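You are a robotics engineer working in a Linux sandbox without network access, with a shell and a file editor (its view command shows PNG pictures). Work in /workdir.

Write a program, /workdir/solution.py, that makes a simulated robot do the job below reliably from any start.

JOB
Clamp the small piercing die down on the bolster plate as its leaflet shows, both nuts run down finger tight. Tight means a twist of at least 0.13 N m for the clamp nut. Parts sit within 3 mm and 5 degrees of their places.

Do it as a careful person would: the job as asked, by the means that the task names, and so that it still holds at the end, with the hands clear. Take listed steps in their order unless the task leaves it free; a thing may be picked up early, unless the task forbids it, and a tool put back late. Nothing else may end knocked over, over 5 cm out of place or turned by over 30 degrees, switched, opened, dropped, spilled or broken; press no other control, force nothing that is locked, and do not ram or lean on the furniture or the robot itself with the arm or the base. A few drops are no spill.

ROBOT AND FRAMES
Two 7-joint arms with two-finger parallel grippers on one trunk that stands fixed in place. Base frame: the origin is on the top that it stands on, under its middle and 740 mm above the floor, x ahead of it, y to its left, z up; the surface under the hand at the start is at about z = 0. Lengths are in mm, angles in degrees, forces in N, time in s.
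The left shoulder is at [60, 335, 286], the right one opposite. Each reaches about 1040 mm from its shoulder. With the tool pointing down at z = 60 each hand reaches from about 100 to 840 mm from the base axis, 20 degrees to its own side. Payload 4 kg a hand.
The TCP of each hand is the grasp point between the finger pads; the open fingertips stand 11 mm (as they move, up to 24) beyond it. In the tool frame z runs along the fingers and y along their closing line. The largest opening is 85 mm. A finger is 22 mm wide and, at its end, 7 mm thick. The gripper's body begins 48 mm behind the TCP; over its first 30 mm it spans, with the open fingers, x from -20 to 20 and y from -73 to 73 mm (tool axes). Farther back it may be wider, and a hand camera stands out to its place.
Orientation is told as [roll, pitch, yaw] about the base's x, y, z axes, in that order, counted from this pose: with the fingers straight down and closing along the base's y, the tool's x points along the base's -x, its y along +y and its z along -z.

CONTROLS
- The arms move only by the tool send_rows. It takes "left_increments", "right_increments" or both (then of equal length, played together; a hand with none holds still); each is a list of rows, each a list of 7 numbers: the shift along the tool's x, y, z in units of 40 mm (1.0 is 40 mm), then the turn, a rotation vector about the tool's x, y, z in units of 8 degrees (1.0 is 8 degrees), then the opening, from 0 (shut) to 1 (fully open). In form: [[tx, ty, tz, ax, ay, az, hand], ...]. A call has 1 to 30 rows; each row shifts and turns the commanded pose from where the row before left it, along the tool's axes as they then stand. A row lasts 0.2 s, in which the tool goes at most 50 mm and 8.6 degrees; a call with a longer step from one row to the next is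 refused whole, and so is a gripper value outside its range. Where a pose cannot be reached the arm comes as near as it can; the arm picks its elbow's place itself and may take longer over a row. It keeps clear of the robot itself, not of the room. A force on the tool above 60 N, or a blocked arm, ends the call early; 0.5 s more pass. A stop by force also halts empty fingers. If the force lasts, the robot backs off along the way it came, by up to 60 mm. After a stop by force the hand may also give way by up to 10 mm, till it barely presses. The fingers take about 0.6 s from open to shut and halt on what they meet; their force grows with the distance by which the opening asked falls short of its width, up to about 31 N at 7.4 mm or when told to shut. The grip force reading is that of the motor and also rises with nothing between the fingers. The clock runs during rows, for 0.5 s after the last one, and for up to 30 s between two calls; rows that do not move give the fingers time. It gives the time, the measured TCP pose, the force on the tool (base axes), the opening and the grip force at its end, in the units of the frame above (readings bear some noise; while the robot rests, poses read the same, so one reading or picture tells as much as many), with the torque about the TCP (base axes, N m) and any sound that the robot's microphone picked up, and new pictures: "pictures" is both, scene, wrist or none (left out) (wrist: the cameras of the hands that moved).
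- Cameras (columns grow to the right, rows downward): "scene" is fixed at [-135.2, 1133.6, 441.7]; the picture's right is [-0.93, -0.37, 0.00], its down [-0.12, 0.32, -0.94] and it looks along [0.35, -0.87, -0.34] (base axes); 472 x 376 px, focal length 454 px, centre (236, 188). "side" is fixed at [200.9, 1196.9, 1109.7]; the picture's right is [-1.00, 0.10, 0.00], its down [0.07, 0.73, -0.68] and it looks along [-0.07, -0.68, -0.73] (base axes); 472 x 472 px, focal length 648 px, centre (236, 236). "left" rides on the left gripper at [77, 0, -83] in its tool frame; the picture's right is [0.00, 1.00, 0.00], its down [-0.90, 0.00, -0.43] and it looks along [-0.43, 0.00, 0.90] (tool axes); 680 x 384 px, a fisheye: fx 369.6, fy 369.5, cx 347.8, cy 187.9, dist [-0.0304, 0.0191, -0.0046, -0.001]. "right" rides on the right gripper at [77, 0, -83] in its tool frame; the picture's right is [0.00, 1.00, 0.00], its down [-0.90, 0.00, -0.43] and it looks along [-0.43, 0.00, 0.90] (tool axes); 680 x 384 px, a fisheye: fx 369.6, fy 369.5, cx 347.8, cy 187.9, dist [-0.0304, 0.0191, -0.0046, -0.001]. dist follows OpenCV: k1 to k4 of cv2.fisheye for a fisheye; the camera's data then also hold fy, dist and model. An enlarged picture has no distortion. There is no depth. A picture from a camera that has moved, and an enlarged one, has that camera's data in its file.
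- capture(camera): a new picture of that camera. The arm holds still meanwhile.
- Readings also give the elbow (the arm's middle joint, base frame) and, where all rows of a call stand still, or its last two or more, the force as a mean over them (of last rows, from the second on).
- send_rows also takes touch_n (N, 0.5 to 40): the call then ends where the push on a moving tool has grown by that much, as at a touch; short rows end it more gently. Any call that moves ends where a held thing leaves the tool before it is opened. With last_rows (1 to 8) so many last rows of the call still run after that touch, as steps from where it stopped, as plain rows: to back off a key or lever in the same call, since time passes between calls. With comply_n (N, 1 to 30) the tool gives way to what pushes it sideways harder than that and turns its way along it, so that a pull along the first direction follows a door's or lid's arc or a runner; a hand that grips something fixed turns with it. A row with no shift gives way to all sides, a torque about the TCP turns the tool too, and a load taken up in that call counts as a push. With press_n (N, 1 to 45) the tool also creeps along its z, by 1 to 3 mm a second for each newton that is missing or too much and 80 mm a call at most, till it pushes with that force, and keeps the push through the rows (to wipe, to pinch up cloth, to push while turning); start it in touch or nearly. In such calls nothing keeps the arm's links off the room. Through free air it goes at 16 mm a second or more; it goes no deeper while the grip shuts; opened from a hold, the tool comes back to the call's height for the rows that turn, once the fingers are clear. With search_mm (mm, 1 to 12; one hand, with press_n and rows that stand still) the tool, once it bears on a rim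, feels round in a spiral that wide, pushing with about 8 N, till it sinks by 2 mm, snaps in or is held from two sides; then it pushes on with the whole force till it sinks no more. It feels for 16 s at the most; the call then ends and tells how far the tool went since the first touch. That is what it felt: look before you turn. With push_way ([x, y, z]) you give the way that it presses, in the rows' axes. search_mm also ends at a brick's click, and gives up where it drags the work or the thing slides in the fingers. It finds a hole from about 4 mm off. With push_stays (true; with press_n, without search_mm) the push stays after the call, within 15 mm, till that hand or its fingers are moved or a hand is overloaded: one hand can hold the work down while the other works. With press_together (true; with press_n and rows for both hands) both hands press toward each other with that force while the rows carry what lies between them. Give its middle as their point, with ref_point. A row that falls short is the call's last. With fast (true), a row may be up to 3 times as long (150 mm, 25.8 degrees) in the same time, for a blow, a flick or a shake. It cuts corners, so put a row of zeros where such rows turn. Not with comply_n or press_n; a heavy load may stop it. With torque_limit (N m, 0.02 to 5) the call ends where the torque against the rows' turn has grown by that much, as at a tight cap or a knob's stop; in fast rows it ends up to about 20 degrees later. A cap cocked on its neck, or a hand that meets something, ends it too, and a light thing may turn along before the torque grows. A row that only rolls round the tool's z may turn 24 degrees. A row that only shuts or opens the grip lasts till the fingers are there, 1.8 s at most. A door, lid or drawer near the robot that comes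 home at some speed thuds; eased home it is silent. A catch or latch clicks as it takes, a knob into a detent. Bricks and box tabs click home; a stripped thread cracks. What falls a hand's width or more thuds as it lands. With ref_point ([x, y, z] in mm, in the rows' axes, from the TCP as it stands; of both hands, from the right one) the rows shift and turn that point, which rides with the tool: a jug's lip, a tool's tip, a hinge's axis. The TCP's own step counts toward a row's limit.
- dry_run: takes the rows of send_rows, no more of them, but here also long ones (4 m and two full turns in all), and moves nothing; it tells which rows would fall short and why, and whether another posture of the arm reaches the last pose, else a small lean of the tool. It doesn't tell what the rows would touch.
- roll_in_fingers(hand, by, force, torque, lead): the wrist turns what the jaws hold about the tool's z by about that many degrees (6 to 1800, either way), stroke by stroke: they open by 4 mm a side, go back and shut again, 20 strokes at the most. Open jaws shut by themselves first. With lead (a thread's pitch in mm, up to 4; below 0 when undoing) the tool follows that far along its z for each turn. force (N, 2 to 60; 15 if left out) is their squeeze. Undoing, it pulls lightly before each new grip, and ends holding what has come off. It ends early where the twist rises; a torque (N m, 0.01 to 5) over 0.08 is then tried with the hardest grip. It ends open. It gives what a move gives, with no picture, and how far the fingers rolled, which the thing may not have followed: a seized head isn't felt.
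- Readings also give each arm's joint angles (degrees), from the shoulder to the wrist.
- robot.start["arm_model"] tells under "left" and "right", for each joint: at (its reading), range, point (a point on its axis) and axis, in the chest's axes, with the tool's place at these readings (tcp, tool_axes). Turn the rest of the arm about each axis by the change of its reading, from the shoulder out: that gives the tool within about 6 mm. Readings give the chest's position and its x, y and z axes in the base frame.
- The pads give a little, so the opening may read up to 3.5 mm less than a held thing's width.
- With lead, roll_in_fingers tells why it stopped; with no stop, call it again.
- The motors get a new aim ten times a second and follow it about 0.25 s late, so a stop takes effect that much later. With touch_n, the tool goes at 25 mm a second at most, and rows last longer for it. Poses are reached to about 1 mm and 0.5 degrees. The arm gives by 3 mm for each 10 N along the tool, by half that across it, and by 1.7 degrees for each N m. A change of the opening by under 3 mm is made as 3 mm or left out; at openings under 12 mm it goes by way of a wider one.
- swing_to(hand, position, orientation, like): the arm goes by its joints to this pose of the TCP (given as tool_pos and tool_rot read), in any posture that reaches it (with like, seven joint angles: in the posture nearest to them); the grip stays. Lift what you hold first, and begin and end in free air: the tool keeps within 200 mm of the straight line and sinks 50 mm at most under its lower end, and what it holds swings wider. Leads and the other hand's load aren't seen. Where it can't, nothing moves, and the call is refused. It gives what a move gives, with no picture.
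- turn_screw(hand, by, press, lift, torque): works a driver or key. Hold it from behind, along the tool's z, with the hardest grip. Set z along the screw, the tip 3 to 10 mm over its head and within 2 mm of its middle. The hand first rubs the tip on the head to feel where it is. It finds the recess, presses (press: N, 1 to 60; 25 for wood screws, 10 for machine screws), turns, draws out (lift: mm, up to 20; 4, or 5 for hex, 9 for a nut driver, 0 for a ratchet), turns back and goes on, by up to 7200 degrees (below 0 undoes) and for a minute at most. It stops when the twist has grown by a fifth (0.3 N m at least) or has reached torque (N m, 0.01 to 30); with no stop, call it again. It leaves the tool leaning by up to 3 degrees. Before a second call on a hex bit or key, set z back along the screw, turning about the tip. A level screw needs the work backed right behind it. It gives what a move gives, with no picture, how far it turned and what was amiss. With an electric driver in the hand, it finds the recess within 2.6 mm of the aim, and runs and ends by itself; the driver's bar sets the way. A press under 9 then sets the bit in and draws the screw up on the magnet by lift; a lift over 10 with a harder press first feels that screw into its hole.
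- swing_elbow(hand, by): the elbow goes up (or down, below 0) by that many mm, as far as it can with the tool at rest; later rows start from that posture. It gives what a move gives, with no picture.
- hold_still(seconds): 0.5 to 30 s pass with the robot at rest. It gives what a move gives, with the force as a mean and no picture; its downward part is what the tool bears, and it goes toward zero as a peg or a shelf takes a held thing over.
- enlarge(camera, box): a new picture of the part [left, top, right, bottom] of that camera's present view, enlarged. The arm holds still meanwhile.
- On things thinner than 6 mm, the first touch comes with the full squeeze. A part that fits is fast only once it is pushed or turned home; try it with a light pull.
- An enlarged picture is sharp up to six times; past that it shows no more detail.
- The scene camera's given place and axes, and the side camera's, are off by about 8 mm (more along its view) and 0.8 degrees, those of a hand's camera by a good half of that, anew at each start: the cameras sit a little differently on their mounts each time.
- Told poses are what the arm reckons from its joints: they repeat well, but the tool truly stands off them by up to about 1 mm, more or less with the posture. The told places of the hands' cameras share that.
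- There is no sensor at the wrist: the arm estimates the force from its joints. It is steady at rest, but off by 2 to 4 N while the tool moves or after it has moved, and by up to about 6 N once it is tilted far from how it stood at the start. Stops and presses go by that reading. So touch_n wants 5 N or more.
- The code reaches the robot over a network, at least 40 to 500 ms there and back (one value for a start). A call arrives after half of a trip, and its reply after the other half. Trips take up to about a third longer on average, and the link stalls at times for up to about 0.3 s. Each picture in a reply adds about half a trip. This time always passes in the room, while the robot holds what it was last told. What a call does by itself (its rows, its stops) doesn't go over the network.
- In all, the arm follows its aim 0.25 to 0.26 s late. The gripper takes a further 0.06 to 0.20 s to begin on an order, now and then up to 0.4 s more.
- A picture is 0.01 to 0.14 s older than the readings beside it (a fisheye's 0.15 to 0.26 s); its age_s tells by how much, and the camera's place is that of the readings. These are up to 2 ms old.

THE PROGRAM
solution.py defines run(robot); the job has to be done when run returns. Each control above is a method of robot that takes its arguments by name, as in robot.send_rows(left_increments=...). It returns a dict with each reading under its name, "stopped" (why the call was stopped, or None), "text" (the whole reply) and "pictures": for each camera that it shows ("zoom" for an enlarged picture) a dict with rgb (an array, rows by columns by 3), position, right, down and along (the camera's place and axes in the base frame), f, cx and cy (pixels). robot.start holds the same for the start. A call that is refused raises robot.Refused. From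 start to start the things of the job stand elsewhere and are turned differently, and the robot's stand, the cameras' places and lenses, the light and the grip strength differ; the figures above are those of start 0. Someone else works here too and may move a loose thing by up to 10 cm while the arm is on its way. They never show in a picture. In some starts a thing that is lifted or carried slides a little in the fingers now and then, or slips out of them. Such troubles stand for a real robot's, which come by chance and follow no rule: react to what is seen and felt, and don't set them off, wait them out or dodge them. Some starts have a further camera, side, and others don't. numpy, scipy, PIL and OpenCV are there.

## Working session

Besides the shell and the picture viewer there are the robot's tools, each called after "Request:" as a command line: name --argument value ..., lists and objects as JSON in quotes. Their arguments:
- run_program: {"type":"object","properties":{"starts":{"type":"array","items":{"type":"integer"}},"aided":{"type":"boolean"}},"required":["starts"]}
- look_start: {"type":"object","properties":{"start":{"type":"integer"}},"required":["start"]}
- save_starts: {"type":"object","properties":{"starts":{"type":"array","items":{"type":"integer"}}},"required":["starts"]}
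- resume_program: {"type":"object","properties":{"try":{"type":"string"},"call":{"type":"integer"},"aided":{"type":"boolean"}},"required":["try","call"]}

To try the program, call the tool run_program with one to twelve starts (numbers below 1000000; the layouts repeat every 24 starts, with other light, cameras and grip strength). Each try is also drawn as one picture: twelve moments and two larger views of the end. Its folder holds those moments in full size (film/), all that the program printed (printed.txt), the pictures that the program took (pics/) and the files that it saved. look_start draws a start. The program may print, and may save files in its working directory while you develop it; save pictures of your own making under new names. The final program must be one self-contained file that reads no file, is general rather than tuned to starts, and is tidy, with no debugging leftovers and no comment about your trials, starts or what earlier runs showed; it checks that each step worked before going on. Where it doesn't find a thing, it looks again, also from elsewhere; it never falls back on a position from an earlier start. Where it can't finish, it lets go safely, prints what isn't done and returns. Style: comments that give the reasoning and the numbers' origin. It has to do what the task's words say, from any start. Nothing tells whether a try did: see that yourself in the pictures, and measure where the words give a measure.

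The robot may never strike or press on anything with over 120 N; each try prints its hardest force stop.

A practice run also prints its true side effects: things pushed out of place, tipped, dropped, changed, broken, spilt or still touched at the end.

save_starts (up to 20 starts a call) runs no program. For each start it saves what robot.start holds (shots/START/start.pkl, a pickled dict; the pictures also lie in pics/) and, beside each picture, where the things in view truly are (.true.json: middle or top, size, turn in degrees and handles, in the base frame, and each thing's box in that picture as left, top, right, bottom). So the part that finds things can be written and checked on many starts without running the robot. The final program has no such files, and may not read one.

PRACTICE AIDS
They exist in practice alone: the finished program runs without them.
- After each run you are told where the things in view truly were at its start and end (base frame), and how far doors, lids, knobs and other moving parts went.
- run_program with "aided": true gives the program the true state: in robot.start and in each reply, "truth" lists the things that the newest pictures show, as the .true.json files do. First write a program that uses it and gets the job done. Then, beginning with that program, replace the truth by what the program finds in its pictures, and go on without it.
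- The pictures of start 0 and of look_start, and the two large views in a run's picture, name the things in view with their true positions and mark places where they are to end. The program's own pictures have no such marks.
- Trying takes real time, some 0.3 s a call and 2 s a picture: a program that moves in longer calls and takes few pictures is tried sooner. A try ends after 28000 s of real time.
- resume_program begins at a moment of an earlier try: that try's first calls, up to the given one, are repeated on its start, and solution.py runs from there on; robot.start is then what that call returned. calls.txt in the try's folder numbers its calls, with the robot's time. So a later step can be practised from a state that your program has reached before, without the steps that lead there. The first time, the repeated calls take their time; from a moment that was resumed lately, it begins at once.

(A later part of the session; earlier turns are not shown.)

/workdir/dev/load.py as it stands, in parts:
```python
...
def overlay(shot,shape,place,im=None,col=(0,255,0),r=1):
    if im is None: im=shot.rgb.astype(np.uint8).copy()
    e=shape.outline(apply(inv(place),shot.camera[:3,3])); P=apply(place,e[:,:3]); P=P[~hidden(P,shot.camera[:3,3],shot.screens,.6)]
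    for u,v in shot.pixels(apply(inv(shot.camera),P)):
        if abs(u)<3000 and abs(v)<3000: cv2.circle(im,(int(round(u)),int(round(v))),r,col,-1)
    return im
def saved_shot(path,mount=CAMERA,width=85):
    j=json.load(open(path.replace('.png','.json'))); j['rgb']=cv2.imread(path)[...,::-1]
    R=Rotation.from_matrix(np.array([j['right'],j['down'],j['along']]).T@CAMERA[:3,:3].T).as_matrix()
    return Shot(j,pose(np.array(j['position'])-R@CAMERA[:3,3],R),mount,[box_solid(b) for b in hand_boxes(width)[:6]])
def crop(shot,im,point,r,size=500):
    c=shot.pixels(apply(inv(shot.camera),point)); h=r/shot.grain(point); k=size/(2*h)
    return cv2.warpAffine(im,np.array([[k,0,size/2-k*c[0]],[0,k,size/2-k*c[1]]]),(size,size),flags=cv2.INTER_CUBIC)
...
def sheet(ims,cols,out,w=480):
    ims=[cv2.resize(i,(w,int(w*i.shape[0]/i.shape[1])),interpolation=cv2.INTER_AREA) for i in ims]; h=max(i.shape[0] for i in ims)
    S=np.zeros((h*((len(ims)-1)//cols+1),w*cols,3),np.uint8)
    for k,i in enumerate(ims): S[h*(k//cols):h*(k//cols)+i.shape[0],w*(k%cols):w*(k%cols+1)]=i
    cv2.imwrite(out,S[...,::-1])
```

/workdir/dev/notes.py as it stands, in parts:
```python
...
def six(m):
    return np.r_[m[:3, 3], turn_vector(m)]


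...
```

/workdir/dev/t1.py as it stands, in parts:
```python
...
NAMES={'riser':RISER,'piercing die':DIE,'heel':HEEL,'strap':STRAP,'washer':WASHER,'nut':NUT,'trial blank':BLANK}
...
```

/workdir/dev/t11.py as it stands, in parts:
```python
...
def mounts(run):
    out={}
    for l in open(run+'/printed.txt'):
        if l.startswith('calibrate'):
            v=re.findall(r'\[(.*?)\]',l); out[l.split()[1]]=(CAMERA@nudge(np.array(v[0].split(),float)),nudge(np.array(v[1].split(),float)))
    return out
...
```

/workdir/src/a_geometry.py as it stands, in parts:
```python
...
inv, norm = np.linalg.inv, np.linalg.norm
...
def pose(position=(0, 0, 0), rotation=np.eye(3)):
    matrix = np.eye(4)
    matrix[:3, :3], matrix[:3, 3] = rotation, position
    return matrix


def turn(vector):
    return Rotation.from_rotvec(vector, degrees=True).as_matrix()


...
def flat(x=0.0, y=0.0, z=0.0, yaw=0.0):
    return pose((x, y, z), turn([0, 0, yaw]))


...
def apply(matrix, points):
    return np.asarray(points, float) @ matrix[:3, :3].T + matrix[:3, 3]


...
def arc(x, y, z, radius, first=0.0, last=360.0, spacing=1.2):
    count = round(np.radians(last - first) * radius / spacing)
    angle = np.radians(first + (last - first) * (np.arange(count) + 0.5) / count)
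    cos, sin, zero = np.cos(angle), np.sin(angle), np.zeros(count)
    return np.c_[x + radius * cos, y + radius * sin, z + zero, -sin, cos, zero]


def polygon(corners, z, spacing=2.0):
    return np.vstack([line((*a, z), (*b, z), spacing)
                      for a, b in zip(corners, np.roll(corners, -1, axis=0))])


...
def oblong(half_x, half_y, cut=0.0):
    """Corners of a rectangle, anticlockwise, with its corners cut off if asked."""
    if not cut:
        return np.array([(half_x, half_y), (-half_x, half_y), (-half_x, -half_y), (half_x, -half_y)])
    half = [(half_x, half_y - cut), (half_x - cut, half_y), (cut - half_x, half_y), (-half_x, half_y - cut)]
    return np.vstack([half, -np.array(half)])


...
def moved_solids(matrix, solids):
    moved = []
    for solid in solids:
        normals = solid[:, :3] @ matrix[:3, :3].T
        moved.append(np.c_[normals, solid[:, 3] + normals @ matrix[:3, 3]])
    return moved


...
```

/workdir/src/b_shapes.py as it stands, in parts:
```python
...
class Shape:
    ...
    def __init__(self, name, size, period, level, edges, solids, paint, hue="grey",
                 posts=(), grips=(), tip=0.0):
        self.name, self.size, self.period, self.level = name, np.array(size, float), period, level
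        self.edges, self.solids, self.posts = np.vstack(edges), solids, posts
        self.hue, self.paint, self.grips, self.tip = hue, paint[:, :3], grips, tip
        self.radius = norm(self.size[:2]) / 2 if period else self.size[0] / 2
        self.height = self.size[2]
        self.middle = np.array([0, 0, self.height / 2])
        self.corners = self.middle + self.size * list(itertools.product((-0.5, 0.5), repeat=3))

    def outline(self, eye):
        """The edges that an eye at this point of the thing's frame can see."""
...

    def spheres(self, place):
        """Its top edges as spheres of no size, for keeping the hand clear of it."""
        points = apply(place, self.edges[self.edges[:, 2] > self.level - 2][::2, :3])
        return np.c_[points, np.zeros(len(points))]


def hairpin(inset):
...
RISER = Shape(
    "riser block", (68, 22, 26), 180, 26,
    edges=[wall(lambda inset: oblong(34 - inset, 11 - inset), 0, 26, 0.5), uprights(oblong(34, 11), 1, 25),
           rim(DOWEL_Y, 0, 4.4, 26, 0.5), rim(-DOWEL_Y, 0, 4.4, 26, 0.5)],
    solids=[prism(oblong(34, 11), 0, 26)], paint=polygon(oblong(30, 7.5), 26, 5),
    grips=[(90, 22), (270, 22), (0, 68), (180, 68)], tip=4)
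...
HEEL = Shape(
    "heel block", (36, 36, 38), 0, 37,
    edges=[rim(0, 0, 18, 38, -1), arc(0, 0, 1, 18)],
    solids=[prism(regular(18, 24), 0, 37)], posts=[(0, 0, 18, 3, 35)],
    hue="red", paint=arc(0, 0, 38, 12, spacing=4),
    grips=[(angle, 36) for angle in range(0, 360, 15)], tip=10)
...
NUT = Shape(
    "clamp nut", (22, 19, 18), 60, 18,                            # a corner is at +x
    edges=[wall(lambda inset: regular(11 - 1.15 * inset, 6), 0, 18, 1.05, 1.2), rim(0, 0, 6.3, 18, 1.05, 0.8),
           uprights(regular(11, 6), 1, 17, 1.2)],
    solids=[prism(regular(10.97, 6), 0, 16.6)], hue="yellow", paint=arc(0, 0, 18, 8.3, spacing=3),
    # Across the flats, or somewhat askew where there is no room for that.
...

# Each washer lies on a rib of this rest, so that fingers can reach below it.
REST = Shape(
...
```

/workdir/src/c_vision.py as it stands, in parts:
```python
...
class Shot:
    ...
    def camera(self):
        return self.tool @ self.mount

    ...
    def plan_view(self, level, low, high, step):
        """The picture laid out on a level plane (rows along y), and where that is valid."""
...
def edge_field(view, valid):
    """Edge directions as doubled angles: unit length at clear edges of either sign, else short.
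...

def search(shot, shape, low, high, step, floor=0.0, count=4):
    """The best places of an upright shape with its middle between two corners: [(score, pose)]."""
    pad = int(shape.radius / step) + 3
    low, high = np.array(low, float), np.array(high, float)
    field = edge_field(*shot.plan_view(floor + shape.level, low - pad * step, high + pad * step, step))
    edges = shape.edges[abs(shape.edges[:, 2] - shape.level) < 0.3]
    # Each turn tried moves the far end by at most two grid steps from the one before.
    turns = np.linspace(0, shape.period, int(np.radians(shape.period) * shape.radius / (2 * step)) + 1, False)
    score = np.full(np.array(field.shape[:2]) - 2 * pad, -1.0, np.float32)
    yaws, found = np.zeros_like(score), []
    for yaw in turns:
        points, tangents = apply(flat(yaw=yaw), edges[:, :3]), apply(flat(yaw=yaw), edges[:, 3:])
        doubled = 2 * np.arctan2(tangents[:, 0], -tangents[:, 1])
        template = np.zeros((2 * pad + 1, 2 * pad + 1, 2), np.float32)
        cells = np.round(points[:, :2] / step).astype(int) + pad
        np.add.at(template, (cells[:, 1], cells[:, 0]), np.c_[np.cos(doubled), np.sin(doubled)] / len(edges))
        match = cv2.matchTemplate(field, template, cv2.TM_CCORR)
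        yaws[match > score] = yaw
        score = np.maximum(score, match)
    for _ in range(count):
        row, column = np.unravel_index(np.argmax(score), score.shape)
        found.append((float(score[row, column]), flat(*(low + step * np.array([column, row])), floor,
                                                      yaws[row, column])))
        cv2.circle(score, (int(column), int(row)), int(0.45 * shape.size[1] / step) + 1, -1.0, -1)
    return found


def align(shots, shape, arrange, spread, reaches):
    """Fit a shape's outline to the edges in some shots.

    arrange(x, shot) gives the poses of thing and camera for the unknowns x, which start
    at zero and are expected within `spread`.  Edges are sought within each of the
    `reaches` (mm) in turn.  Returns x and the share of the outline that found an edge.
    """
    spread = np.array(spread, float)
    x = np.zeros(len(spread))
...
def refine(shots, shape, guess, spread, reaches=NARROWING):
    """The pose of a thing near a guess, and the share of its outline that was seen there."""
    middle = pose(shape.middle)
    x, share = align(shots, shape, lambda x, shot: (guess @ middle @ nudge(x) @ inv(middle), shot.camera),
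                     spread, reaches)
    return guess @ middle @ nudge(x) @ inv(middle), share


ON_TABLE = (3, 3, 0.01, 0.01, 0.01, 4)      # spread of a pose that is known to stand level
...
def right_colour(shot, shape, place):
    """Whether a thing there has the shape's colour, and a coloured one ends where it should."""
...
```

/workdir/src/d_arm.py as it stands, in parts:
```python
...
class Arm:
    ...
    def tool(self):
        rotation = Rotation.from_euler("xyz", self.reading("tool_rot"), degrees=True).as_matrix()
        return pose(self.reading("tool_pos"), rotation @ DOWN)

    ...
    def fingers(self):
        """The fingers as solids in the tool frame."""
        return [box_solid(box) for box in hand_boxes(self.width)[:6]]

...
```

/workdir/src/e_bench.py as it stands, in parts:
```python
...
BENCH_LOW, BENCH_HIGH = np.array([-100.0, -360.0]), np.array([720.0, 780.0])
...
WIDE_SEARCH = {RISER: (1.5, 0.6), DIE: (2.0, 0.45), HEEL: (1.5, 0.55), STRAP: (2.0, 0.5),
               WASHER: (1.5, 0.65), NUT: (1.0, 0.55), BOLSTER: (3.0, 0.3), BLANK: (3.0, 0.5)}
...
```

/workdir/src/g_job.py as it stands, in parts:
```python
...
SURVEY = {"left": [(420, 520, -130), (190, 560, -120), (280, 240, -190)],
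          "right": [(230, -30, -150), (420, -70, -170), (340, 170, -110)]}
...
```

```bash
cd /workdir && cat dev/load.py dev/notes.py dev/resume.py dev/e5.py dev/t5.py dev/t19.py dev/sum.py dev/t11.py; ls runs | tail -20; df -h . | tail -1
```

```text
import pickle,glob,json,time,sys
sys.path.insert(0,"/workdir")
for f in sorted(glob.glob('/workdir/src/[a-z]_*.py')): exec(compile(open(f).read(),f,'exec'))
np.set_printoptions(precision=2,suppress=True,linewidth=200)
def overlay(shot,shape,place,im=None,col=(0,255,0),r=1):
    if im is None: im=shot.rgb.astype(np.uint8).copy()
    e=shape.outline(apply(inv(place),shot.camera[:3,3])); P=apply(place,e[:,:3]); P=P[~hidden(P,shot.camera[:3,3],shot.screens,.6)]
    for u,v in shot.pixels(apply(inv(shot.camera),P)):
        if abs(u)<3000 and abs(v)<3000: cv2.circle(im,(int(round(u)),int(round(v))),r,col,-1)
    return im
def saved_shot(path,mount=CAMERA,width=85):
    j=json.load(open(path.replace('.png','.json'))); j['rgb']=cv2.imread(path)[...,::-1]
    R=Rotation.from_matrix(np.array([j['right'],j['down'],j['along']]).T@CAMERA[:3,:3].T).as_matrix()
    return Shot(j,pose(np.array(j['position'])-R@CAMERA[:3,3],R),mount,[box_solid(b) for b in hand_boxes(width)[:6]])
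def crop(shot,im,point,r,size=500):
    c=shot.pixels(apply(inv(shot.camera),point)); h=r/shot.grain(point); k=size/(2*h)
    return cv2.warpAffine(im,np.array([[k,0,size/2-k*c[0]],[0,k,size/2-k*c[1]]]),(size,size),flags=cv2.INTER_CUBIC)
exec(open("/workdir/dev/notes.py").read())
SHAPES={s.name:s for s in (BOLSTER,RISER,DIE,HEEL,STRAP,WASHER,NUT)}
def run_shots(run,label=None,shape=None):
    """[(meta, Shot)] of a dev run."""
    d=f'/workdir/runs/{run}'; metas=pickle.load(open(d+'/shots.pkl','rb')); files=sorted(glob.glob(d+'/pics/*zoom.json')); js=[json.load(open(f)) for f in files]; out=[]; k=0
    for m in metas:
        if (label and m['label'] not in label) or (shape and shape not in m['shape']): continue
        for f,j in zip(files,js):
            if abs(j['f']-m['f'])<0.2 and norm(np.array(j['position'])-(m['tool']@CAMERA)[:3,3])<3:
                rgb=cv2.imread(f.replace('.json','.png'))[...,::-1]
                if int(rgb[::7,::7].astype(np.int64).sum())==m['sum']:
                    s=Shot(dict(rgb=rgb,f=m['f'],cx=m['centre'][0]+.5,cy=m['centre'][1]+.5),m['tool'],m['mount'],[]); s.screens=m['screens']
                    m=dict(m,file=f.replace('.json','.png'),shape=SHAPES[m['shape']]); out.append((m,s)); break
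    return out
def sheet(ims,cols,out,w=480):
    ims=[cv2.resize(i,(w,int(w*i.shape[0]/i.shape[1])),interpolation=cv2.INTER_AREA) for i in ims]; h=max(i.shape[0] for i in ims)
    S=np.zeros((h*((len(ims)-1)//cols+1),w*cols,3),np.uint8)
    for k,i in enumerate(ims): S[h*(k//cols):h*(k//cols)+i.shape[0],w*(k%cols):w*(k%cols+1)]=i
    cv2.imwrite(out,S[...,::-1])


SHOTS = []


def note(*words):
    if isinstance(words[0], str) and words[0] == 'shot':
        import pickle
        shot = words[2]
        SHOTS.append(dict(label=words[1], f=shot.focal, centre=shot.centre, tool=shot.tool, mount=shot.mount, screens=shot.screens,
                          sum=int(shot.rgb[::7, ::7].astype(np.int64).sum()), shape=words[3].name, place=words[4]))
        pickle.dump(SHOTS, open('shots.pkl', 'wb'))
        return
    np.set_printoptions(suppress=True, linewidth=200)
    print(*[np.round(w, 2) if isinstance(w, (float, np.ndarray)) else w for w in words])


def six(m):
    return np.r_[m[:3, 3], turn_vector(m)]


def truth(job, shape):
    reply = job.robot.capture(camera=job.planner.active.name)
    return [{k: v for k, v in t.items() if k not in ('name', 'box', 'size')} for t in reply.get('truth', []) if shape.name == t['name']]
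def restore(robot, cal, nmounted, loose, leaflet, active):
    robot.start['pictures']={n:robot.capture(camera=n)['pictures'][n] for n in ('left','right')}
    job=Job(robot); b=job.bench
    for arm,(m,p) in zip(job.arms,cal):
        arm.mount=CAMERA@nudge(np.array(m)); arm.opening=arm.width
    b.bolster=Thing(BOLSTER,nudge(np.array(cal[1][1]))); b.leaflet=flat(leaflet[0],leaflet[1],0,leaflet[2]+90)@flat(-96)
    b.mounted=[Thing(s[0],b.bolster.place@s[1]) for s in STEPS[:nmounted]]
    b.loose=[Thing(s,flat(*p)) for s,p in loose]; job.planner.active=job.arms[active]
    return job
CAL=[[[-1.37,1.59,-5.39,0.27,-0.23,-0.22],[295.14,170.36,-0.03,0.13,-0.03,89.9]],[[0.51,-4.75,-6.32,0.42,-0.22,-0.22],[295.85,170.33,-0.03,-0.07,-0.03,89.84]]]
def run(robot):
    job=restore(robot,CAL,0,[],(550,192,-91),0); A=job.arms[0]; A.opening=0
    A.load=(RISER,inv(Grip(RISER,0,68,-10).pose)@flat(0,0,0))
    A.load=(RISER,inv(A.tool)@flat(294.6,204.9,76.0,round(yaw_of(A.tool@A.load[1])/180)*180))
    note(A.tool[:3,3],six(A.tool@A.load[1]))
    t0=job.bench.bolster.place@flat(36,0,24,90)
    if abs(yaw_of(inv(t0)@A.tool@A.load[1]))>90: t0=t0@flat(yaw=180)
    def tool_for(t,h,aside=(0,0)): return flat(*aside,h-24)@t@inv(A.load[1])
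    def foot(): return (A.tool@A.load[1])[2,3]
    for aside,force in (((0,0),8),((1,0),8),((0,1),8),((0,-1),8),((1.6,0),8),((0,1.6),8),((0,-1.6),8),((-2.2,0),8),((0,2.2),8),((0,2.2),14),((-2.2,0),14),((0,3),'s'),((2.5,2.5),'s')):
        A.move(tool_for(t0,76)); job.check_hold(A); t=job.plate_shift(A,t0)@t0
        A.home_in(tool_for(t,76,aside))
        st=A.move(tool_for(t,50,aside),stride=5.0,touch_n=8 if force=='s' else force)
        note('TEST',aside,force,bool(st),foot(),six(inv(t)@A.tool@A.load[1]),A.reading('force'),A.width)
        if force=='s':
            way=A.tool[:3,:3].T@[0,0,-1.0]
            r=robot.send_rows(left_increments=[[0,0,0,0,0,0,0]]*3,press_n=10,search_mm=4,push_way=[float(v) for v in way]); A.take(r)
            print([l for l in r['text'].split('\n') if not l.startswith(('left_','right_','chest'))], {k:v for k,v in r.items() if not k.startswith(('left','right','chest','text','truth'))})
            note('SEARCH',foot(),six(inv(t)@A.tool@A.load[1]),A.reading('force'),A.width)
        A.move(raised(A.tool,70-foot()),stride=8.0)
exec(open('dev/t1.py').read().split('if __name__')[0])
class Rob: pass
SEATS_=[(RISER,flat(36,0,24,90)),(RISER,flat(-36,0,24,90)),(DIE,flat(0,0,50)),(HEEL,flat(140,0,24)),(HEEL,flat(-140,0,24)),(STRAP,flat(102,0,62)),(STRAP,flat(-102,0,62,180)),(WASHER,flat(82,0,74)),(WASHER,flat(-82,0,74)),(NUT,flat(82,0,80)),(NUT,flat(-82,0,80))]
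def world(s):
    rob=Rob(); rob.start=pickle.load(open(f'shots/{s}/start.pkl','rb')); arms=[Arm(rob,n) for n in ('left','right')]
    T=lay.things(s); b=Bench()
    for t in T:
        for n,sh in NAMES.items():
            if n in t['name'] and 'rest' not in t['name'] and sh is not BLANK:
                b.loose.append(Thing(sh,flat(*t['centre'][:2],12 if sh is WASHER else 0,t['yaw']-(90 if sh is RISER else 30 if sh is NUT else 0))))
        if t['name']=='clamping leaflet': b.leaflet=flat(*t['centre'][:2],0,t['yaw']+90)@flat(-96.5)
    bl=[t['centre'] for t in T if t['name']=='blank stand']
    if bl: c=(bl[0][0],bl[0][1]+475)
    else:
        def room(c):
            P=np.vstack([t.shape.spheres(t.place)[:,:2] for t in b.loose]); return (abs(P-c)-(60,170)).max(axis=1).min()
        c=max([(346,220),(296,170),(346,170),(296,220)],key=room)
    b.bolster=Thing(BOLSTER,flat(*c,0,90)); b.others=[Thing(BLANK,flat(c[0]-15,c[1]-475,0,90))]
    w=[t.place[:3,3] for t in b.loose if t.shape is WASHER]
    if len(w)==2: d=w[1]-w[0]; b.others.append(Thing(REST,flat(*np.mean(w,0)[:2],0,np.degrees(np.arctan2(d[1],d[0])))))
    return arms,b
def over(tool,place): return raised(tool,max(90,CARRY-place[2,3]) if place[2,3]<20 else CARRY-place[2,3])
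if __name__=="__main__":
  for s in map(int,sys.argv[1:]):
    arms,b=world(s); P=Planner(b,arms); out=[]; t0=time.time()
    for a in arms: a.aim=PARK[a.name]
    def go(a,g,w):
        a.reply=dict(a.reply); a.reply[a.name+'_width']=w; a.opening=w
        try: n=len(P.route(a,g))
        except Trouble as e: out.append(f'NOROUTE {a.aim[:3,3].round()}->{g[:3,3].round()}')
        a.aim=g
    for shape,seat in SEATS_:
        tg=alike(shape,b.bolster.place@seat)
        cand=[t for t in b.loose if t.shape is shape]
        if not cand: out.append('missing'); continue
        plans=[(P.transfer(t,tg,shape is NUT),t) for t in cand]; (cost,arm,grip,target),thing=min(plans,key=lambda p:p[0][0])
        for k in range(2):
            stage=arm is None
            if stage:
                cost,arm,grip,target=P.by_way_of_bench(thing,tg,shape is NUT)
                if arm is None: out.append(f'FAIL {shape.name} {thing.place[:2,3]}'); break
            if P.active is not arm and P.active: go(P.active,PARK[P.active.name],60)
            P.active=arm
            go(arm,over(thing.place@grip.pose,thing.place),grip.opening); arm.load=Load(thing,grip,inv(grip.pose),0); go(arm,over(target@grip.pose,target),grip.width); arm.load=None
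            out.append(f"{shape.name.split()[-1][:3] if 'block' not in shape.name else shape.name[:3]}{arm.name[0].upper()}"+(f"/{grip.lean}" if grip.lean else '')+(f"a{grip.askew:.0f}" if grip.askew else '')+(f"({cost:.1f})" if cost>1.2 else '')+('D' if grip.drop else '')+(' STAGE' if stage else ''))
            thing.place=target
            if not stage: break
            cost,arm,grip,target=P.transfer(thing,tg,shape is NUT)
        b.loose.remove(thing); b.mounted.append(thing)
    print(s,' '.join(out),f'{time.time()-t0:.0f}s',flush=True)
# take_stock on the survey pictures of a run, compared with the truth
exec(open('dev/t1.py').read().split('if __name__')[0])
exec(open('dev/t11.py').read().split('\n',1)[1].split('if __name__')[0])
def survey_shots(run):
    M=mounts(run); out=[]
    for f in sorted(glob.glob(run+'/pics/*zoom.json')):
        j=json.load(open(f))
        if abs(j['f']-312)<25 and j['position'][2]>380:
            out.append(f)
        if len(out)==6: break
    return [saved_shot(f.replace('.json','.png'),M['left' if k<3 else 'right'][0]) for k,f in enumerate(out)],M
if __name__=='__main__':
  for run in sys.argv[1:]:
    s=int(run.split('start')[1]); shots,M=survey_shots('runs/'+run); T=lay.things(s%24); b=Bench(); b.bolster=Thing(BOLSTER,M['right'][1]); b.leaflet=find_leaflet(shots)[1]
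    print(run,len(shots))
    for n,sh in NAMES.items():
        if sh not in PARTS: continue
        tr=[t for t in T if n in t['name'] and 'rest' not in t['name']]; o=[]
        for a,t in sorted(b.candidates(shots,sh,[0,12] if sh is WASHER else [0]),key=lambda f:-f[0]):
            d=min(norm(t.place[:2,3]-q['centre'][:2]) for q in tr)
            o.append(f"{a:.2f} "+(f"ok{d:.0f}" if d<15 else "FALSE"))
        print('  ',n,', '.join(o),flush=True)
import sys,glob,re
# short summary of runs: dev/sum.py 025
for d in sorted(glob.glob(f'/workdir/runs/{sys.argv[1]}_start*'),key=lambda d:int(d.split('start')[-1])):
    L=open(d+'/printed.txt').read().split('\n')
    print('==',d.split('/')[-1], len([l for l in L if l.startswith(' held')]),'lifts')
    for i,l in enumerate(L):
        if l.startswith(('Trying','Not done','The die','Traceback',' pushed',' two views')) or 'Error' in l: print('  ',i,l[:150])
        if l.startswith('Trying') and i+1<len(L): print('      ',L[i+1][:330])
        m=re.match(r'( held| plate| check \D+| nut) ?([\d.]+) ',l)
        if m and float(m[2])<0.62: print('   low',i,l[:120])
        if l.startswith(' in hand'):
            v=re.findall(r'\[(.*?)\]',l); sh=max(map(float,v[0].split(','))); x=list(map(float,v[1].split()))
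            if sh<0.62 or max(map(abs,x[:3]))>1.5 or max(map(abs,x[3:]))>2: print('  ',i,l[:120])
exec(open('dev/load.py').read())
import re
# in-hand pictures of a run: compare table-z with scale-z
def mounts(run):
    out={}
    for l in open(run+'/printed.txt'):
        if l.startswith('calibrate'):
            v=re.findall(r'\[(.*?)\]',l); out[l.split()[1]]=(CAMERA@nudge(np.array(v[0].split(),float)),nudge(np.array(v[1].split(),float)))
    return out
if __name__=="__main__":
  for f in sorted(glob.glob(sys.argv[1]+'/pics/*zoom.json')):
    j=json.load(open(f)); print(f[-14:],j['position'],round(j['f']))
021_start14
022_start1
022_start14
022_start3
023_start14
024_start14
025_start12
025_start14
025_start16
025_start2
025_start3
025_start5
026_start18
027_start18
028_start12
028_start14
028_start18
028_start3
028_start4
028_start5
/dev/vda        252G  3.2G   79G   4% /
```

```bash
cd /workdir && python3 dev/sum.py 028 | cut -c1-260 | head -70; ls runs/028_start12 runs/028_start12/pics | head -80; cat dev/t1.py; cat lay.py
```

```text
== 028_start3 11 lifts
   31  in hand [0.9, 0.86, 0.13, 0.15, 0.09] [-0.01  0.1  -1.93  0.39 -0.02  0.02] 68.0
   41  in hand [0.77, 0.89, 0.9, 0.9, 0.15] [-0.23 -0.01 -5.12 -0.06  0.43 -0.05] 50.2
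   131 Trying again: the clamp nut has slipped out of the fingers.
       [491.9  44.1  99. ] stopped in row 5 (left hand): the held thing left the tool; the commanded pose is now the measured one [{'centre': [510.0, 77.0, 10.0], 'yaw': -19.0, 'tilt': 90, 'foot_top_z': [-5.0, 24.0]}, {'centre': [346.0, 252.0, 89.0], 'yaw': -7
   136 Trying again: a clamp nut is nowhere to be seen.
       [339.9 170.5 304.9] None [{'centre': [510.0, 77.0, 10.0], 'yaw': -19.0, 'tilt': 90, 'foot_top_z': [-5.0, 24.0]}, {'centre': [346.0, 252.0, 89.0], 'yaw': -75.0, 'tilt': 0, 'foot_top_z': [80.0, 98.0]}]
   140 Trying again: a clamp nut is nowhere to be seen.
       [279.7 239.8 304.4] None [{'centre': [510.0, 77.0, 10.0], 'yaw': -19.0, 'tilt': 90, 'foot_top_z': [-5.0, 24.0]}, {'centre': [346.0, 252.0, 89.0], 'yaw': -75.0, 'tilt': 0, 'foot_top_z': [80.0, 98.0]}]
   142 Trying again: a clamp nut is nowhere to be seen.
       [339.6 170.  304.4] None [{'centre': [510.0, 77.0, 10.0], 'yaw': -19.0, 'tilt': 90, 'foot_top_z': [-5.0, 24.0]}, {'centre': [346.0, 252.0, 89.0], 'yaw': -75.0, 'tilt': 0, 'foot_top_z': [80.0, 98.0]}]
   144 Trying again: a clamp nut is nowhere to be seen.
       [280.1 240.  304.7] None [{'centre': [510.0, 77.0, 10.0], 'yaw': -19.0, 'tilt': 90, 'foot_top_z': [-5.0, 24.0]}, {'centre': [346.0, 252.0, 89.0], 'yaw': -75.0, 'tilt': 0, 'foot_top_z': [80.0, 98.0]}]
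   146 Trying again: a clamp nut is nowhere to be seen.
       [339.7 170.3 304.9] None [{'centre': [510.0, 77.0, 10.0], 'yaw': -19.0, 'tilt': 90, 'foot_top_z': [-5.0, 24.0]}, {'centre': [346.0, 252.0, 89.0], 'yaw': -75.0, 'tilt': 0, 'foot_top_z': [80.0, 98.0]}]
   148 Trying again: a clamp nut is nowhere to be seen.
       [280.3 240.  304.5] None [{'centre': [510.0, 77.0, 10.0], 'yaw': -19.0, 'tilt': 90, 'foot_top_z': [-5.0, 24.0]}, {'centre': [346.0, 252.0, 89.0], 'yaw': -75.0, 'tilt': 0, 'foot_top_z': [80.0, 98.0]}]
   150 Trying again: a clamp nut is nowhere to be seen.
       [339.9 170.5 305.1] None [{'centre': [510.0, 77.0, 10.0], 'yaw': -19.0, 'tilt': 90, 'foot_top_z': [-5.0, 24.0]}, {'centre': [346.0, 252.0, 89.0], 'yaw': -75.0, 'tilt': 0, 'foot_top_z': [80.0, 98.0]}]
   154 Trying again: a clamp nut is nowhere to be seen.
       [279.7 240.1 304.5] None [{'centre': [510.0, 77.0, 10.0], 'yaw': -19.0, 'tilt': 90, 'foot_top_z': [-5.0, 24.0]}, {'centre': [346.0, 252.0, 89.0], 'yaw': -75.0, 'tilt': 0, 'foot_top_z': [80.0, 98.0]}]
   156 Trying again: a clamp nut is nowhere to be seen.
       [339.7 170.3 304.9] None [{'centre': [510.0, 77.0, 10.0], 'yaw': -19.0, 'tilt': 90, 'foot_top_z': [-5.0, 24.0]}, {'centre': [346.0, 252.0, 89.0], 'yaw': -75.0, 'tilt': 0, 'foot_top_z': [80.0, 98.0]}]
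   158 Not done: the clamp nut could not be mounted. Still to be mounted: clamp nut.
== 028_start4 11 lifts
   low 61  plate 0.61 [-0.29  0.98  0.12] [ 0.01 -0.02 -0.06]
   142 The die is clamped: all parts are at their places and both nuts are tight.
== 028_start5 11 lifts
   low 61  plate 0.55 [0.12 0.3  0.2 ] [-0.01  0.01  0.  ]
   142 The die is clamped: all parts are at their places and both nuts are tight.
== 028_start12 1 lifts
   20 Trying again: the riser block has slipped out of the fingers.
       [411.3 548.2 118.1] stopped in row 6 (left hand): the held thing left the tool; the commanded pose is now the measured one [{'centre': [152.0, 254.0, 13.0], 'yaw': 137.0, 'tilt': 0, 'foot_top_z': [0.0, 26.0]}, {'centre': [407.0, 549.0, 11.0], 'yaw': -94
   25  two views 0.37 [ 505.83 -204.38   -8.76    7.64    9.96   89.64]
   26 Trying again: a riser block is nowhere to be seen.
       [ 522.4 -213.   177.9] None [{'centre': [152.0, 254.0, 13.0], 'yaw': 137.0, 'tilt': 0, 'foot_top_z': [0.0, 26.0]}, {'centre': [407.0, 549.0, 11.0], 'yaw': -94.0, 'tilt': 90, 'foot_top_z': [0.0, 22.0]}]
   30  two views 0.36 [ 507.23 -202.09   -3.9     9.98    8.16   89.51]
   33  two views 0.24 [ 483.53 -239.63  -14.18    4.89    4.94   89.87]
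   34 Trying again: a riser block is nowhere to be seen.
       [ 512.7 -228.2  176.7] None [{'centre': [152.0, 254.0, 13.0], 'yaw': 137.0, 'tilt': 0, 'foot_top_z': [0.0, 26.0]}, {'centre': [407.0, 549.0, 11.0], 'yaw': -94.0, 'tilt': 90, 'foot_top_z': [0.0, 22.0]}]
   36 Trying again: a riser block is nowhere to be seen.
       [280.6 239.8 304.6] None [{'centre': [152.0, 254.0, 13.0], 'yaw': 137.0, 'tilt': 0, 'foot_top_z': [0.0, 26.0]}, {'centre': [407.0, 549.0, 11.0], 'yaw': -94.0, 'tilt': 90, 'foot_top_z': [0.0, 22.0]}]
   38 Trying again: a riser block is nowhere to be seen.
       [339.7 170.7 304.5] None [{'centre': [152.0, 254.0, 13.0], 'yaw': 137.0, 'tilt': 0, 'foot_top_z': [0.0, 26.0]}, {'centre': [407.0, 549.0, 11.0], 'yaw': -94.0, 'tilt': 90, 'foot_top_z': [0.0, 22.0]}]
   40 Trying again: a riser block is nowhere to be seen.
       [279.9 240.2 305.3] None [{'centre': [152.0, 254.0, 13.0], 'yaw': 137.0, 'tilt': 0, 'foot_top_z': [0.0, 26.0]}, {'centre': [407.0, 549.0, 11.0], 'yaw': -94.0, 'tilt': 90, 'foot_top_z': [0.0, 22.0]}]
   42 Trying again: a riser block is nowhere to be seen.
       [340.1 169.8 304.6] None [{'centre': [152.0, 254.0, 13.0], 'yaw': 137.0, 'tilt': 0, 'foot_top_z': [0.0, 26.0]}, {'centre': [407.0, 549.0, 11.0], 'yaw': -94.0, 'tilt': 90, 'foot_top_z': [0.0, 22.0]}]
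   44 Trying again: a riser block is nowhere to be seen.
       [280.1 239.7 304.7] None [{'centre': [152.0, 254.0, 13.0], 'yaw': 137.0, 'tilt': 0, 'foot_top_z': [0.0, 26.0]}, {'centre': [407.0, 549.0, 11.0], 'yaw': -94.0, 'tilt': 90, 'foot_top_z': [0.0, 22.0]}]
   46 Trying again: a riser block is nowhere to be seen.
       [340.2 169.5 305.6] None [{'centre': [152.0, 254.0, 13.0], 'yaw': 137.0, 'tilt': 0, 'foot_top_z': [0.0, 26.0]}, {'centre': [407.0, 549.0, 11.0], 'yaw': -94.0, 'tilt': 90, 'foot_top_z': [0.0, 22.0]}]
   48 Trying again: a riser block is nowhere to be seen.
       [280.1 239.7 305. ] None [{'centre': [152.0, 254.0, 13.0], 'yaw': 137.0, 'tilt': 0, 'foot_top_z': [0.0, 26.0]}, {'centre': [407.0, 549.0, 11.0], 'yaw': -94.0, 'tilt': 90, 'foot_top_z': [0.0, 22.0]}]
   50 Not done: the riser block could not be mounted. Still to be mounted: riser block, riser block, piercing die, heel block, heel block, hairpin strap, ha
== 028_start14 12 lifts
   41  in hand [0.91, 0.85, 0.85, 0.85, 0.15] [ 0.12  0.02 -3.79 -0.03 -0.05  0.11] 50.0
   51 Trying again: the heel block has slipped out of the fingers.
       [262.9 444.8 150.5] stopped in row 7 (left hand): the held thing left the tool; the commanded pose is now the measured one [{'centre': [263.0, 445.0, 19.0], 'yaw': -105.0, 'tilt': 0, 'foot_top_z': [0.0, 38.0]}, {'centre': [160.0, 342.0, 19.0], 'yaw': 17
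   148 The die is clamped: all parts are at their places and both nuts are tight.
== 028_start18 13 lifts
   20 Trying again: the riser block has slipped out of the fingers.
       [437.7 588.3 146.5] stopped in row 8 (left hand): the held thing left the tool; the commanded pose is now the measured one [{'centre': [234.0, 461.0, 13.0], 'yaw': -5.0, 'tilt': 0, 'foot_top_z': [0.0, 26.0]}, {'centre': [436.0, 593.0, 13.0], 'yaw': 98.0
   29  in hand [0.87, 0.82, 0.12, 0.13, 0.07] [-0.01 -0.51 -2.29 -0.45  0.02  0.02] 67.8
   105  pushed stopped in row 3 (left hand): it sank and bears again, or is held from two sides; the commanded pose is now the measured one -3.7 [-1.8  1.   
   122 Trying again: the fingers shut to 0 mm at the clamp nut.
       [390.1 103.   28.1] None [{'centre': [398.0, 31.0, 9.0], 'yaw': 31.0, 'tilt': 0, 'foot_top_z': [0.0, 18.0]}, {'centre': [224.0, 78.0, 9.0], 'yaw': 73.0, 'tilt': 0, 'foot_top_z': [0.0, 18.0]}]
   173 The die is clamped: all parts are at their places and both nuts are tight.
runs/028_start12:
calls.txt
film
film.png
pics
printed.txt
shots.pkl
solution.py

runs/028_start12/pics:
000_left.json
000_left.png
000_right.json
000_right.png
000_scene.json
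000_scene.png
000_side.json
000_side.png
009_zoom.json
009_zoom.png
014_zoom.json
014_zoom.png
020_zoom.json
020_zoom.png
028_zoom.json
028_zoom.png
033_zoom.json
033_zoom.png
039_zoom.json
039_zoom.png
044_zoom.json
044_zoom.png
060_zoom.json
060_zoom.png
064_zoom.json
064_zoom.png
068_zoom.json
068_zoom.png
076_zoom.json
076_zoom.png
081_zoom.json
081_zoom.png
086_zoom.json
086_zoom.png
091_zoom.json
091_zoom.png
1008_zoom.json
1008_zoom.png
1011_zoom.json
1011_zoom.png
1015_zoom.json
1015_zoom.png
1016_right.json
1016_right.png
1021_zoom.json
1021_zoom.png
1024_zoom.json
1024_zoom.png
1028_zoom.json
1028_zoom.png
1041_zoom.json
1041_zoom.png
1045_zoom.json
1045_zoom.png
1050_zoom.json
1050_zoom.png
1056_zoom.json
1056_zoom.png
1060_zoom.json
1060_zoom.png
1065_zoom.json
1065_zoom.png
1077_zoom.json
1077_zoom.png
1080_zoom.json
1080_zoom.png
1084_zoom.json
1084_zoom.png
1090_zoom.json
1090_zoom.png
exec(open('dev/load.py').read())
import lay
NAMES={'riser':RISER,'piercing die':DIE,'heel':HEEL,'strap':STRAP,'washer':WASHER,'nut':NUT,'trial blank':BLANK}
def shots_of(f):
    log,_=pickle.load(open(f,'rb'))
    return [Shot(p,t,CAMERA,[box_solid(b) for b in hand_boxes(85)[:6]]) for a,p,t in log]
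if __name__=="__main__":
  print([(t['name'],t['centre'],t.get('yaw'),t.get('size')) for t in lay.things(2)])
import json,glob,pickle
def things(s):
    th={}
    for f in glob.glob(f'shots/{s}/pics/*.true.json'):
        for t in json.load(open(f))['things']:
            th[(t['name'],tuple(t['centre']))]=t
    return [th[k] for k in sorted(th)]
if __name__=="__main__":
  names={}
  for s in range(24):
    d=pickle.load(open(f'shots/{s}/start.pkl','rb'))
    print(s, d['left_tool_pos'], d['right_tool_pos'], {k:(v['position'].round().tolist()) for k,v in d['pictures'].items() if k in ('scene','side')})
    out=[]
    for t in things(s):
        names.setdefault(t['name'],set()).add(tuple(t.get('size',[str(t)])))
        if t['name'] in ('blank stand','trial blank','side gauge','die insert'): continue
        out.append(f"{t['name'].split()[-1][:4] if 'block' not in t['name'] else t['name'][:4]} {int(t['centre'][0])},{int(t['centre'][1])} {t.get('yaw')}")
    print('    ','; '.join(out))
  print(names)
```

```bash
cd /workdir && cp -r src src_028 && python3 - <<'EOF'
import re
p='src/b_shapes.py'; s=open(p).read()
s=s.replace('''        self.corners = self.middle + self.size * list(itertools.product((-0.5, 0.5), repeat=3))
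''','''        self.corners = self.middle + self.size * list(itertools.product((-0.5, 0.5), repeat=3))
        self.part = self
''')
s=s.replace('''    def spheres(self, place):
        """Its top edges as spheres of no size, for keeping the hand clear of it."""
        points = apply(place, self.edges[self.edges[:, 2] > self.level - 2][::2, :3])
        return np.c_[points, np.zeros(len(points))]

''','''    def marks(self, eye):
        """What is searched for in a picture that is laid out at the height `level`."""
        return self.edges[abs(self.edges[:, 2] - self.level) < 0.3]

    def spheres(self, place):
        """Its top edges as spheres of no size, for keeping the hand clear of it."""
        points = apply(place, self.edges[self.edges[:, 2] > self.level - 2][::2, :3])
        return np.c_[points, np.zeros(len(points))]


class Fallen(Shape):
    """A part that lies on its side, turned a quarter about its x.  Both of its ends are alike,
    so it has two `frames`: its own pose in this one, with its top toward -y and toward +y."""

    def __init__(self, part):
        length, width, height = part.size
        self.frames = [flat(yaw=yaw) @ pose((0, height / 2, width / 2), turn([90, 0, 0])) for yaw in (0, 180)]
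        super().__init__(part.name, (length, height, width), 180, width / 2,
                         edges=[polygon(oblong(length / 2, height / 2), width)],
                         solids=moved_solids(self.frames[0], part.solids),
                         paint=arc(0, 0, 0.7 * width, width / 4, spacing=3), hue=part.hue,
                         grips=[(0, length), (180, length), (90, height), (270, height)], tip=2.0)
        self.part = part

    def outline(self, eye):
        frame = self.frames[int(eye[1] > 0)]
        edges = self.part.outline(apply(inv(frame), eye))
        return np.c_[apply(frame, edges[:, :3]), edges[:, 3:] @ frame[:3, :3].T]

    def marks(self, eye):
        """No outline of it is level, so all its edges are cast on that level as the eye sees them."""
        edges = self.outline(eye)
        rays = edges[:, :3] - eye
        return np.c_[eye + rays * (self.level - eye[2]) / rays[:, 2:], edges[:, 3:] - rays * edges[:, 5:] / rays[:, 2:]]

''')
s=s.replace('''# Each washer lies on a rib''','''# These are about as tall as they are wide, and may land on their side if they slip from the fingers.
FALLEN = {part: Fallen(part) for part in (RISER, HEEL, NUT)}

# Each washer lies on a rib''')
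open(p,'w').write(s)

p='src/c_vision.py'; s=open(p).read()
a=s.index('def search('); b=s.index('def align(')
s=s[:a]+'''def match(field, marks, pad):
    """How well marks, given in grid steps from a middle, fit the edge field at each place."""
    doubled = 2 * np.arctan2(marks[:, 3], -marks[:, 4])
    template = np.zeros((2 * pad + 1, 2 * pad + 1, 2), np.float32)
    cells = np.clip(np.round(marks[:, :2]).astype(int), -pad, pad) + pad
    np.add.at(template, (cells[:, 1], cells[:, 0]), np.c_[np.cos(doubled), np.sin(doubled)] / len(marks))
    return cv2.matchTemplate(field, template, cv2.TM_CCORR)


def search(shot, shape, low, high, step, floor=0.0, count=4):
    """The best places of a level shape with its middle between two corners: [(score, pose)]."""
    # The marks of a fallen part change with the side that it is seen from, so they serve one tile only.
    fallen = shape is not shape.part
    pad = int((shape.radius + fallen * shape.height / 2) / step) + 3
    low, high = np.array(low, float), np.array(high, float)
    field = edge_field(*shot.plan_view(floor + shape.level, low - pad * step, high + pad * step, step))
    score = np.zeros(np.array(field.shape[:2]) - 2 * pad, np.float32)
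    yaws, found, size = np.zeros_like(score), [], 36 if fallen else max(score.shape)
    # Each turn tried moves the far end by at most two grid steps from the one before.
    turns = np.linspace(0, shape.period, int(np.radians(shape.period) * shape.radius / (2 * step)) + 1, False)
    for row, column in itertools.product(*(range(0, length, size) for length in score.shape)):
        tile, around = (np.s_[row:row + size + rim, column:column + size + rim] for rim in (0, 2 * pad))
        middle = low + step * ([column, row] + np.array(score[tile].shape[::-1]) / 2)
        for yaw in turns if field[around].any() else []:
            marks = shape.marks(apply(inv(flat(*middle, floor, yaw)), shot.camera[:3, 3]))
            fit = match(field[around], apply(flat(yaw=yaw), marks.reshape(-1, 3)).reshape(-1, 6) / step, pad)
            yaws[tile][fit > score[tile]] = yaw
            score[tile] = np.maximum(score[tile], fit)
    for _ in range(count):
        row, column = np.unravel_index(np.argmax(score), score.shape)
        found.append((float(score[row, column]), flat(*(low + step * np.array([column, row])), floor,
                                                      yaws[row, column])))
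        cv2.circle(score, (int(column), int(row)), int(0.45 * shape.size[1] / step) + 1, -1.0, -1)
    return found


'''+s[b:]
open(p,'w').write(s)
EOF
cat > dev/t20.py <<'EOF'
# lying parts in the wide views of a run: dev/t20.py RUN shape x y
exec(open('dev/t1.py').read().split('if __name__')[0])
exec(open('dev/t11.py').read().split('\n',1)[1].split('if __name__')[0])
def wide_after(run,first,n=12):
    M=mounts(run); out=[]
    for f in sorted(glob.glob(run+'/pics/*zoom.json'),key=lambda f:int(f.split('/')[-1].split('_')[0])):
        j=json.load(open(f)); k=int(f.split('/')[-1].split('_')[0])
        if k>first and abs(j['f']-312)<25 and j['position'][2]>380:
            s=saved_shot(f.replace('.json','.png')); p=s.tool[:2,3]
            arm=min(SURVEY,key=lambda a:min(norm(p-q[:2]) for q in SURVEY[a])); s.mount=M[arm][0]; s.k=k; out.append(s)
        if len(out)==n: break
    return out,M
if __name__=='__main__':
    run='runs/'+sys.argv[1]; sh=FALLEN[NAMES[sys.argv[2]]]; P=np.array(sys.argv[3:5],float); shots,M=wide_after(run,int(sys.argv[5]),int(sys.argv[6])); ims=[]
    for s in shots:
        t0=time.time(); first,last=np.maximum(s.tool[:2,3]-330,BENCH_LOW),np.minimum(s.tool[:2,3]+330,BENCH_HIGH)
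        F=search(s,sh,first,last,WIDE_SEARCH[sh.part][0],0,12)
        print(s.k,f'{time.time()-t0:.1f}s',' '.join(f"{a:.2f}{'c' if right_colour(s,sh,p) else ''}{'*' if norm(p[:2,3]-P)<8 else ''}" for a,p in F),flush=True)
        a,p=search(s,sh,P-10,P+10,WIDE_SEARCH[sh.part][0],0,1)[0]
        if a>0.2:
            p2,share=refine([s],sh,p,ON_TABLE); print('    local',round(a,2),round(share,2),six(p2))
            ims+= [crop(s,s.rgb.astype(np.uint8),p2[:3,3],50,300),crop(s,overlay(s,sh,p2,r=0),p2[:3,3],50,300)]
    sheet(ims,6,'/tmp/o.png',240)
EOF
grep -n "left the tool" runs/028_start3/calls.txt runs/028_start12/calls.txt | cut -c1-200; head -3 runs/028_start12/calls.txt | cut -c1-200; sed -n 100,112p runs/028_start12/calls.txt | cut -c1-160
```

```text
1 7.7 s swing_to
2 15.3 s swing_to
3 20.2 s swing_to
100 227.8 s send_rows
101 228.1 s capture
102 229.9 s send_rows
103 231.4 s send_rows
104 233.9 s swing_to
105 236.5 s swing_to
106 239.1 s swing_to
107 239.4 s enlarge
108 241.6 s swing_to
109 243.2 s swing_to
110 245.3 s send_rows
111 245.6 s enlarge
112 247.4 s swing_to
```

```bash
cd /workdir && grep -n capture runs/028_start3/calls.txt | head -3; grep -n capture runs/028_start12/calls.txt | head -3; python3 dev/t20.py 028_start12 riser 407 549 101 12; cp /tmp/o.png /tmp/o1.png
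```

```text
529:529 1002.7 s capture
647:647 1199.0 s capture
752:752 1378.5 s capture
101:101 228.1 s capture
216:216 464.8 s capture
340:340 719.5 s capture
138 9.6s 0.80c 0.78c 0.78c 0.78c 0.77c 0.77c 0.77c 0.76c* 0.76c 0.76c 0.76c 0.76c
    local 0.79 0.51 [405.49 549.09  -0.     0.     0.    87.48]
142 11.8s 0.75c 0.73c 0.71c 0.71c 0.71c 0.70c 0.70c 0.70c 0.69c 0.69c 0.69c 0.68c
    local 0.65 0.78 [406.2  549.31   0.     0.     0.    90.11]
148 14.2s 0.81c* 0.76c 0.76c 0.76c 0.75c 0.74c 0.74c 0.74c 0.74c 0.73c 0.73c 0.73c
    local 0.79 0.67 [406.81 547.67  -0.    -0.    -0.    89.66]
162 13.6s 0.79c 0.78c 0.77c 0.76c 0.76c 0.75c 0.75c 0.75c 0.74c 0.74c 0.73c 0.73c
165 13.1s 0.85c 0.85c 0.85c 0.85c 0.84c 0.84c 0.84c 0.84c 0.84c 0.83c 0.83 0.82c
169 13.8s 0.74c 0.71c 0.70c 0.70c 0.70c 0.70c 0.69c 0.69c 0.69c 0.68 0.67c 0.67c
174 14.1s 0.72c 0.70c 0.70c 0.69c 0.68c 0.68c 0.67c 0.67c 0.67c 0.66c 0.65c 0.65c
177 11.5s 0.82c 0.80c 0.80c 0.79c 0.79c 0.76c 0.74c 0.73c 0.73c 0.73 0.72 0.72c
181 13.4s 0.76c 0.76c 0.76c 0.75c 0.74c 0.74c 0.74c 0.73c 0.73c 0.73c 0.73c 0.72c
196 13.2s 0.87c* 0.79c 0.76c 0.76c 0.76c 0.76c 0.76c 0.75c 0.75c 0.74c 0.74c 0.74c
    local 0.84 0.92 [407.37 547.2   -0.    -0.    -0.    90.34]
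200 11.1s 0.75c 0.74c 0.74c 0.74c 0.73c 0.73c 0.73c 0.73c 0.73c 0.72c 0.72c 0.72c
    local 0.69 0.73 [406.75 549.7   -0.     0.    -0.    89.88]
205 13.3s 0.76c 0.76c 0.76c 0.75c 0.74c 0.74c 0.74c 0.73c 0.73c 0.73c 0.73c 0.73c
    local 0.22 0.44 [405.38 548.49   0.    -0.     0.    91.24]
```

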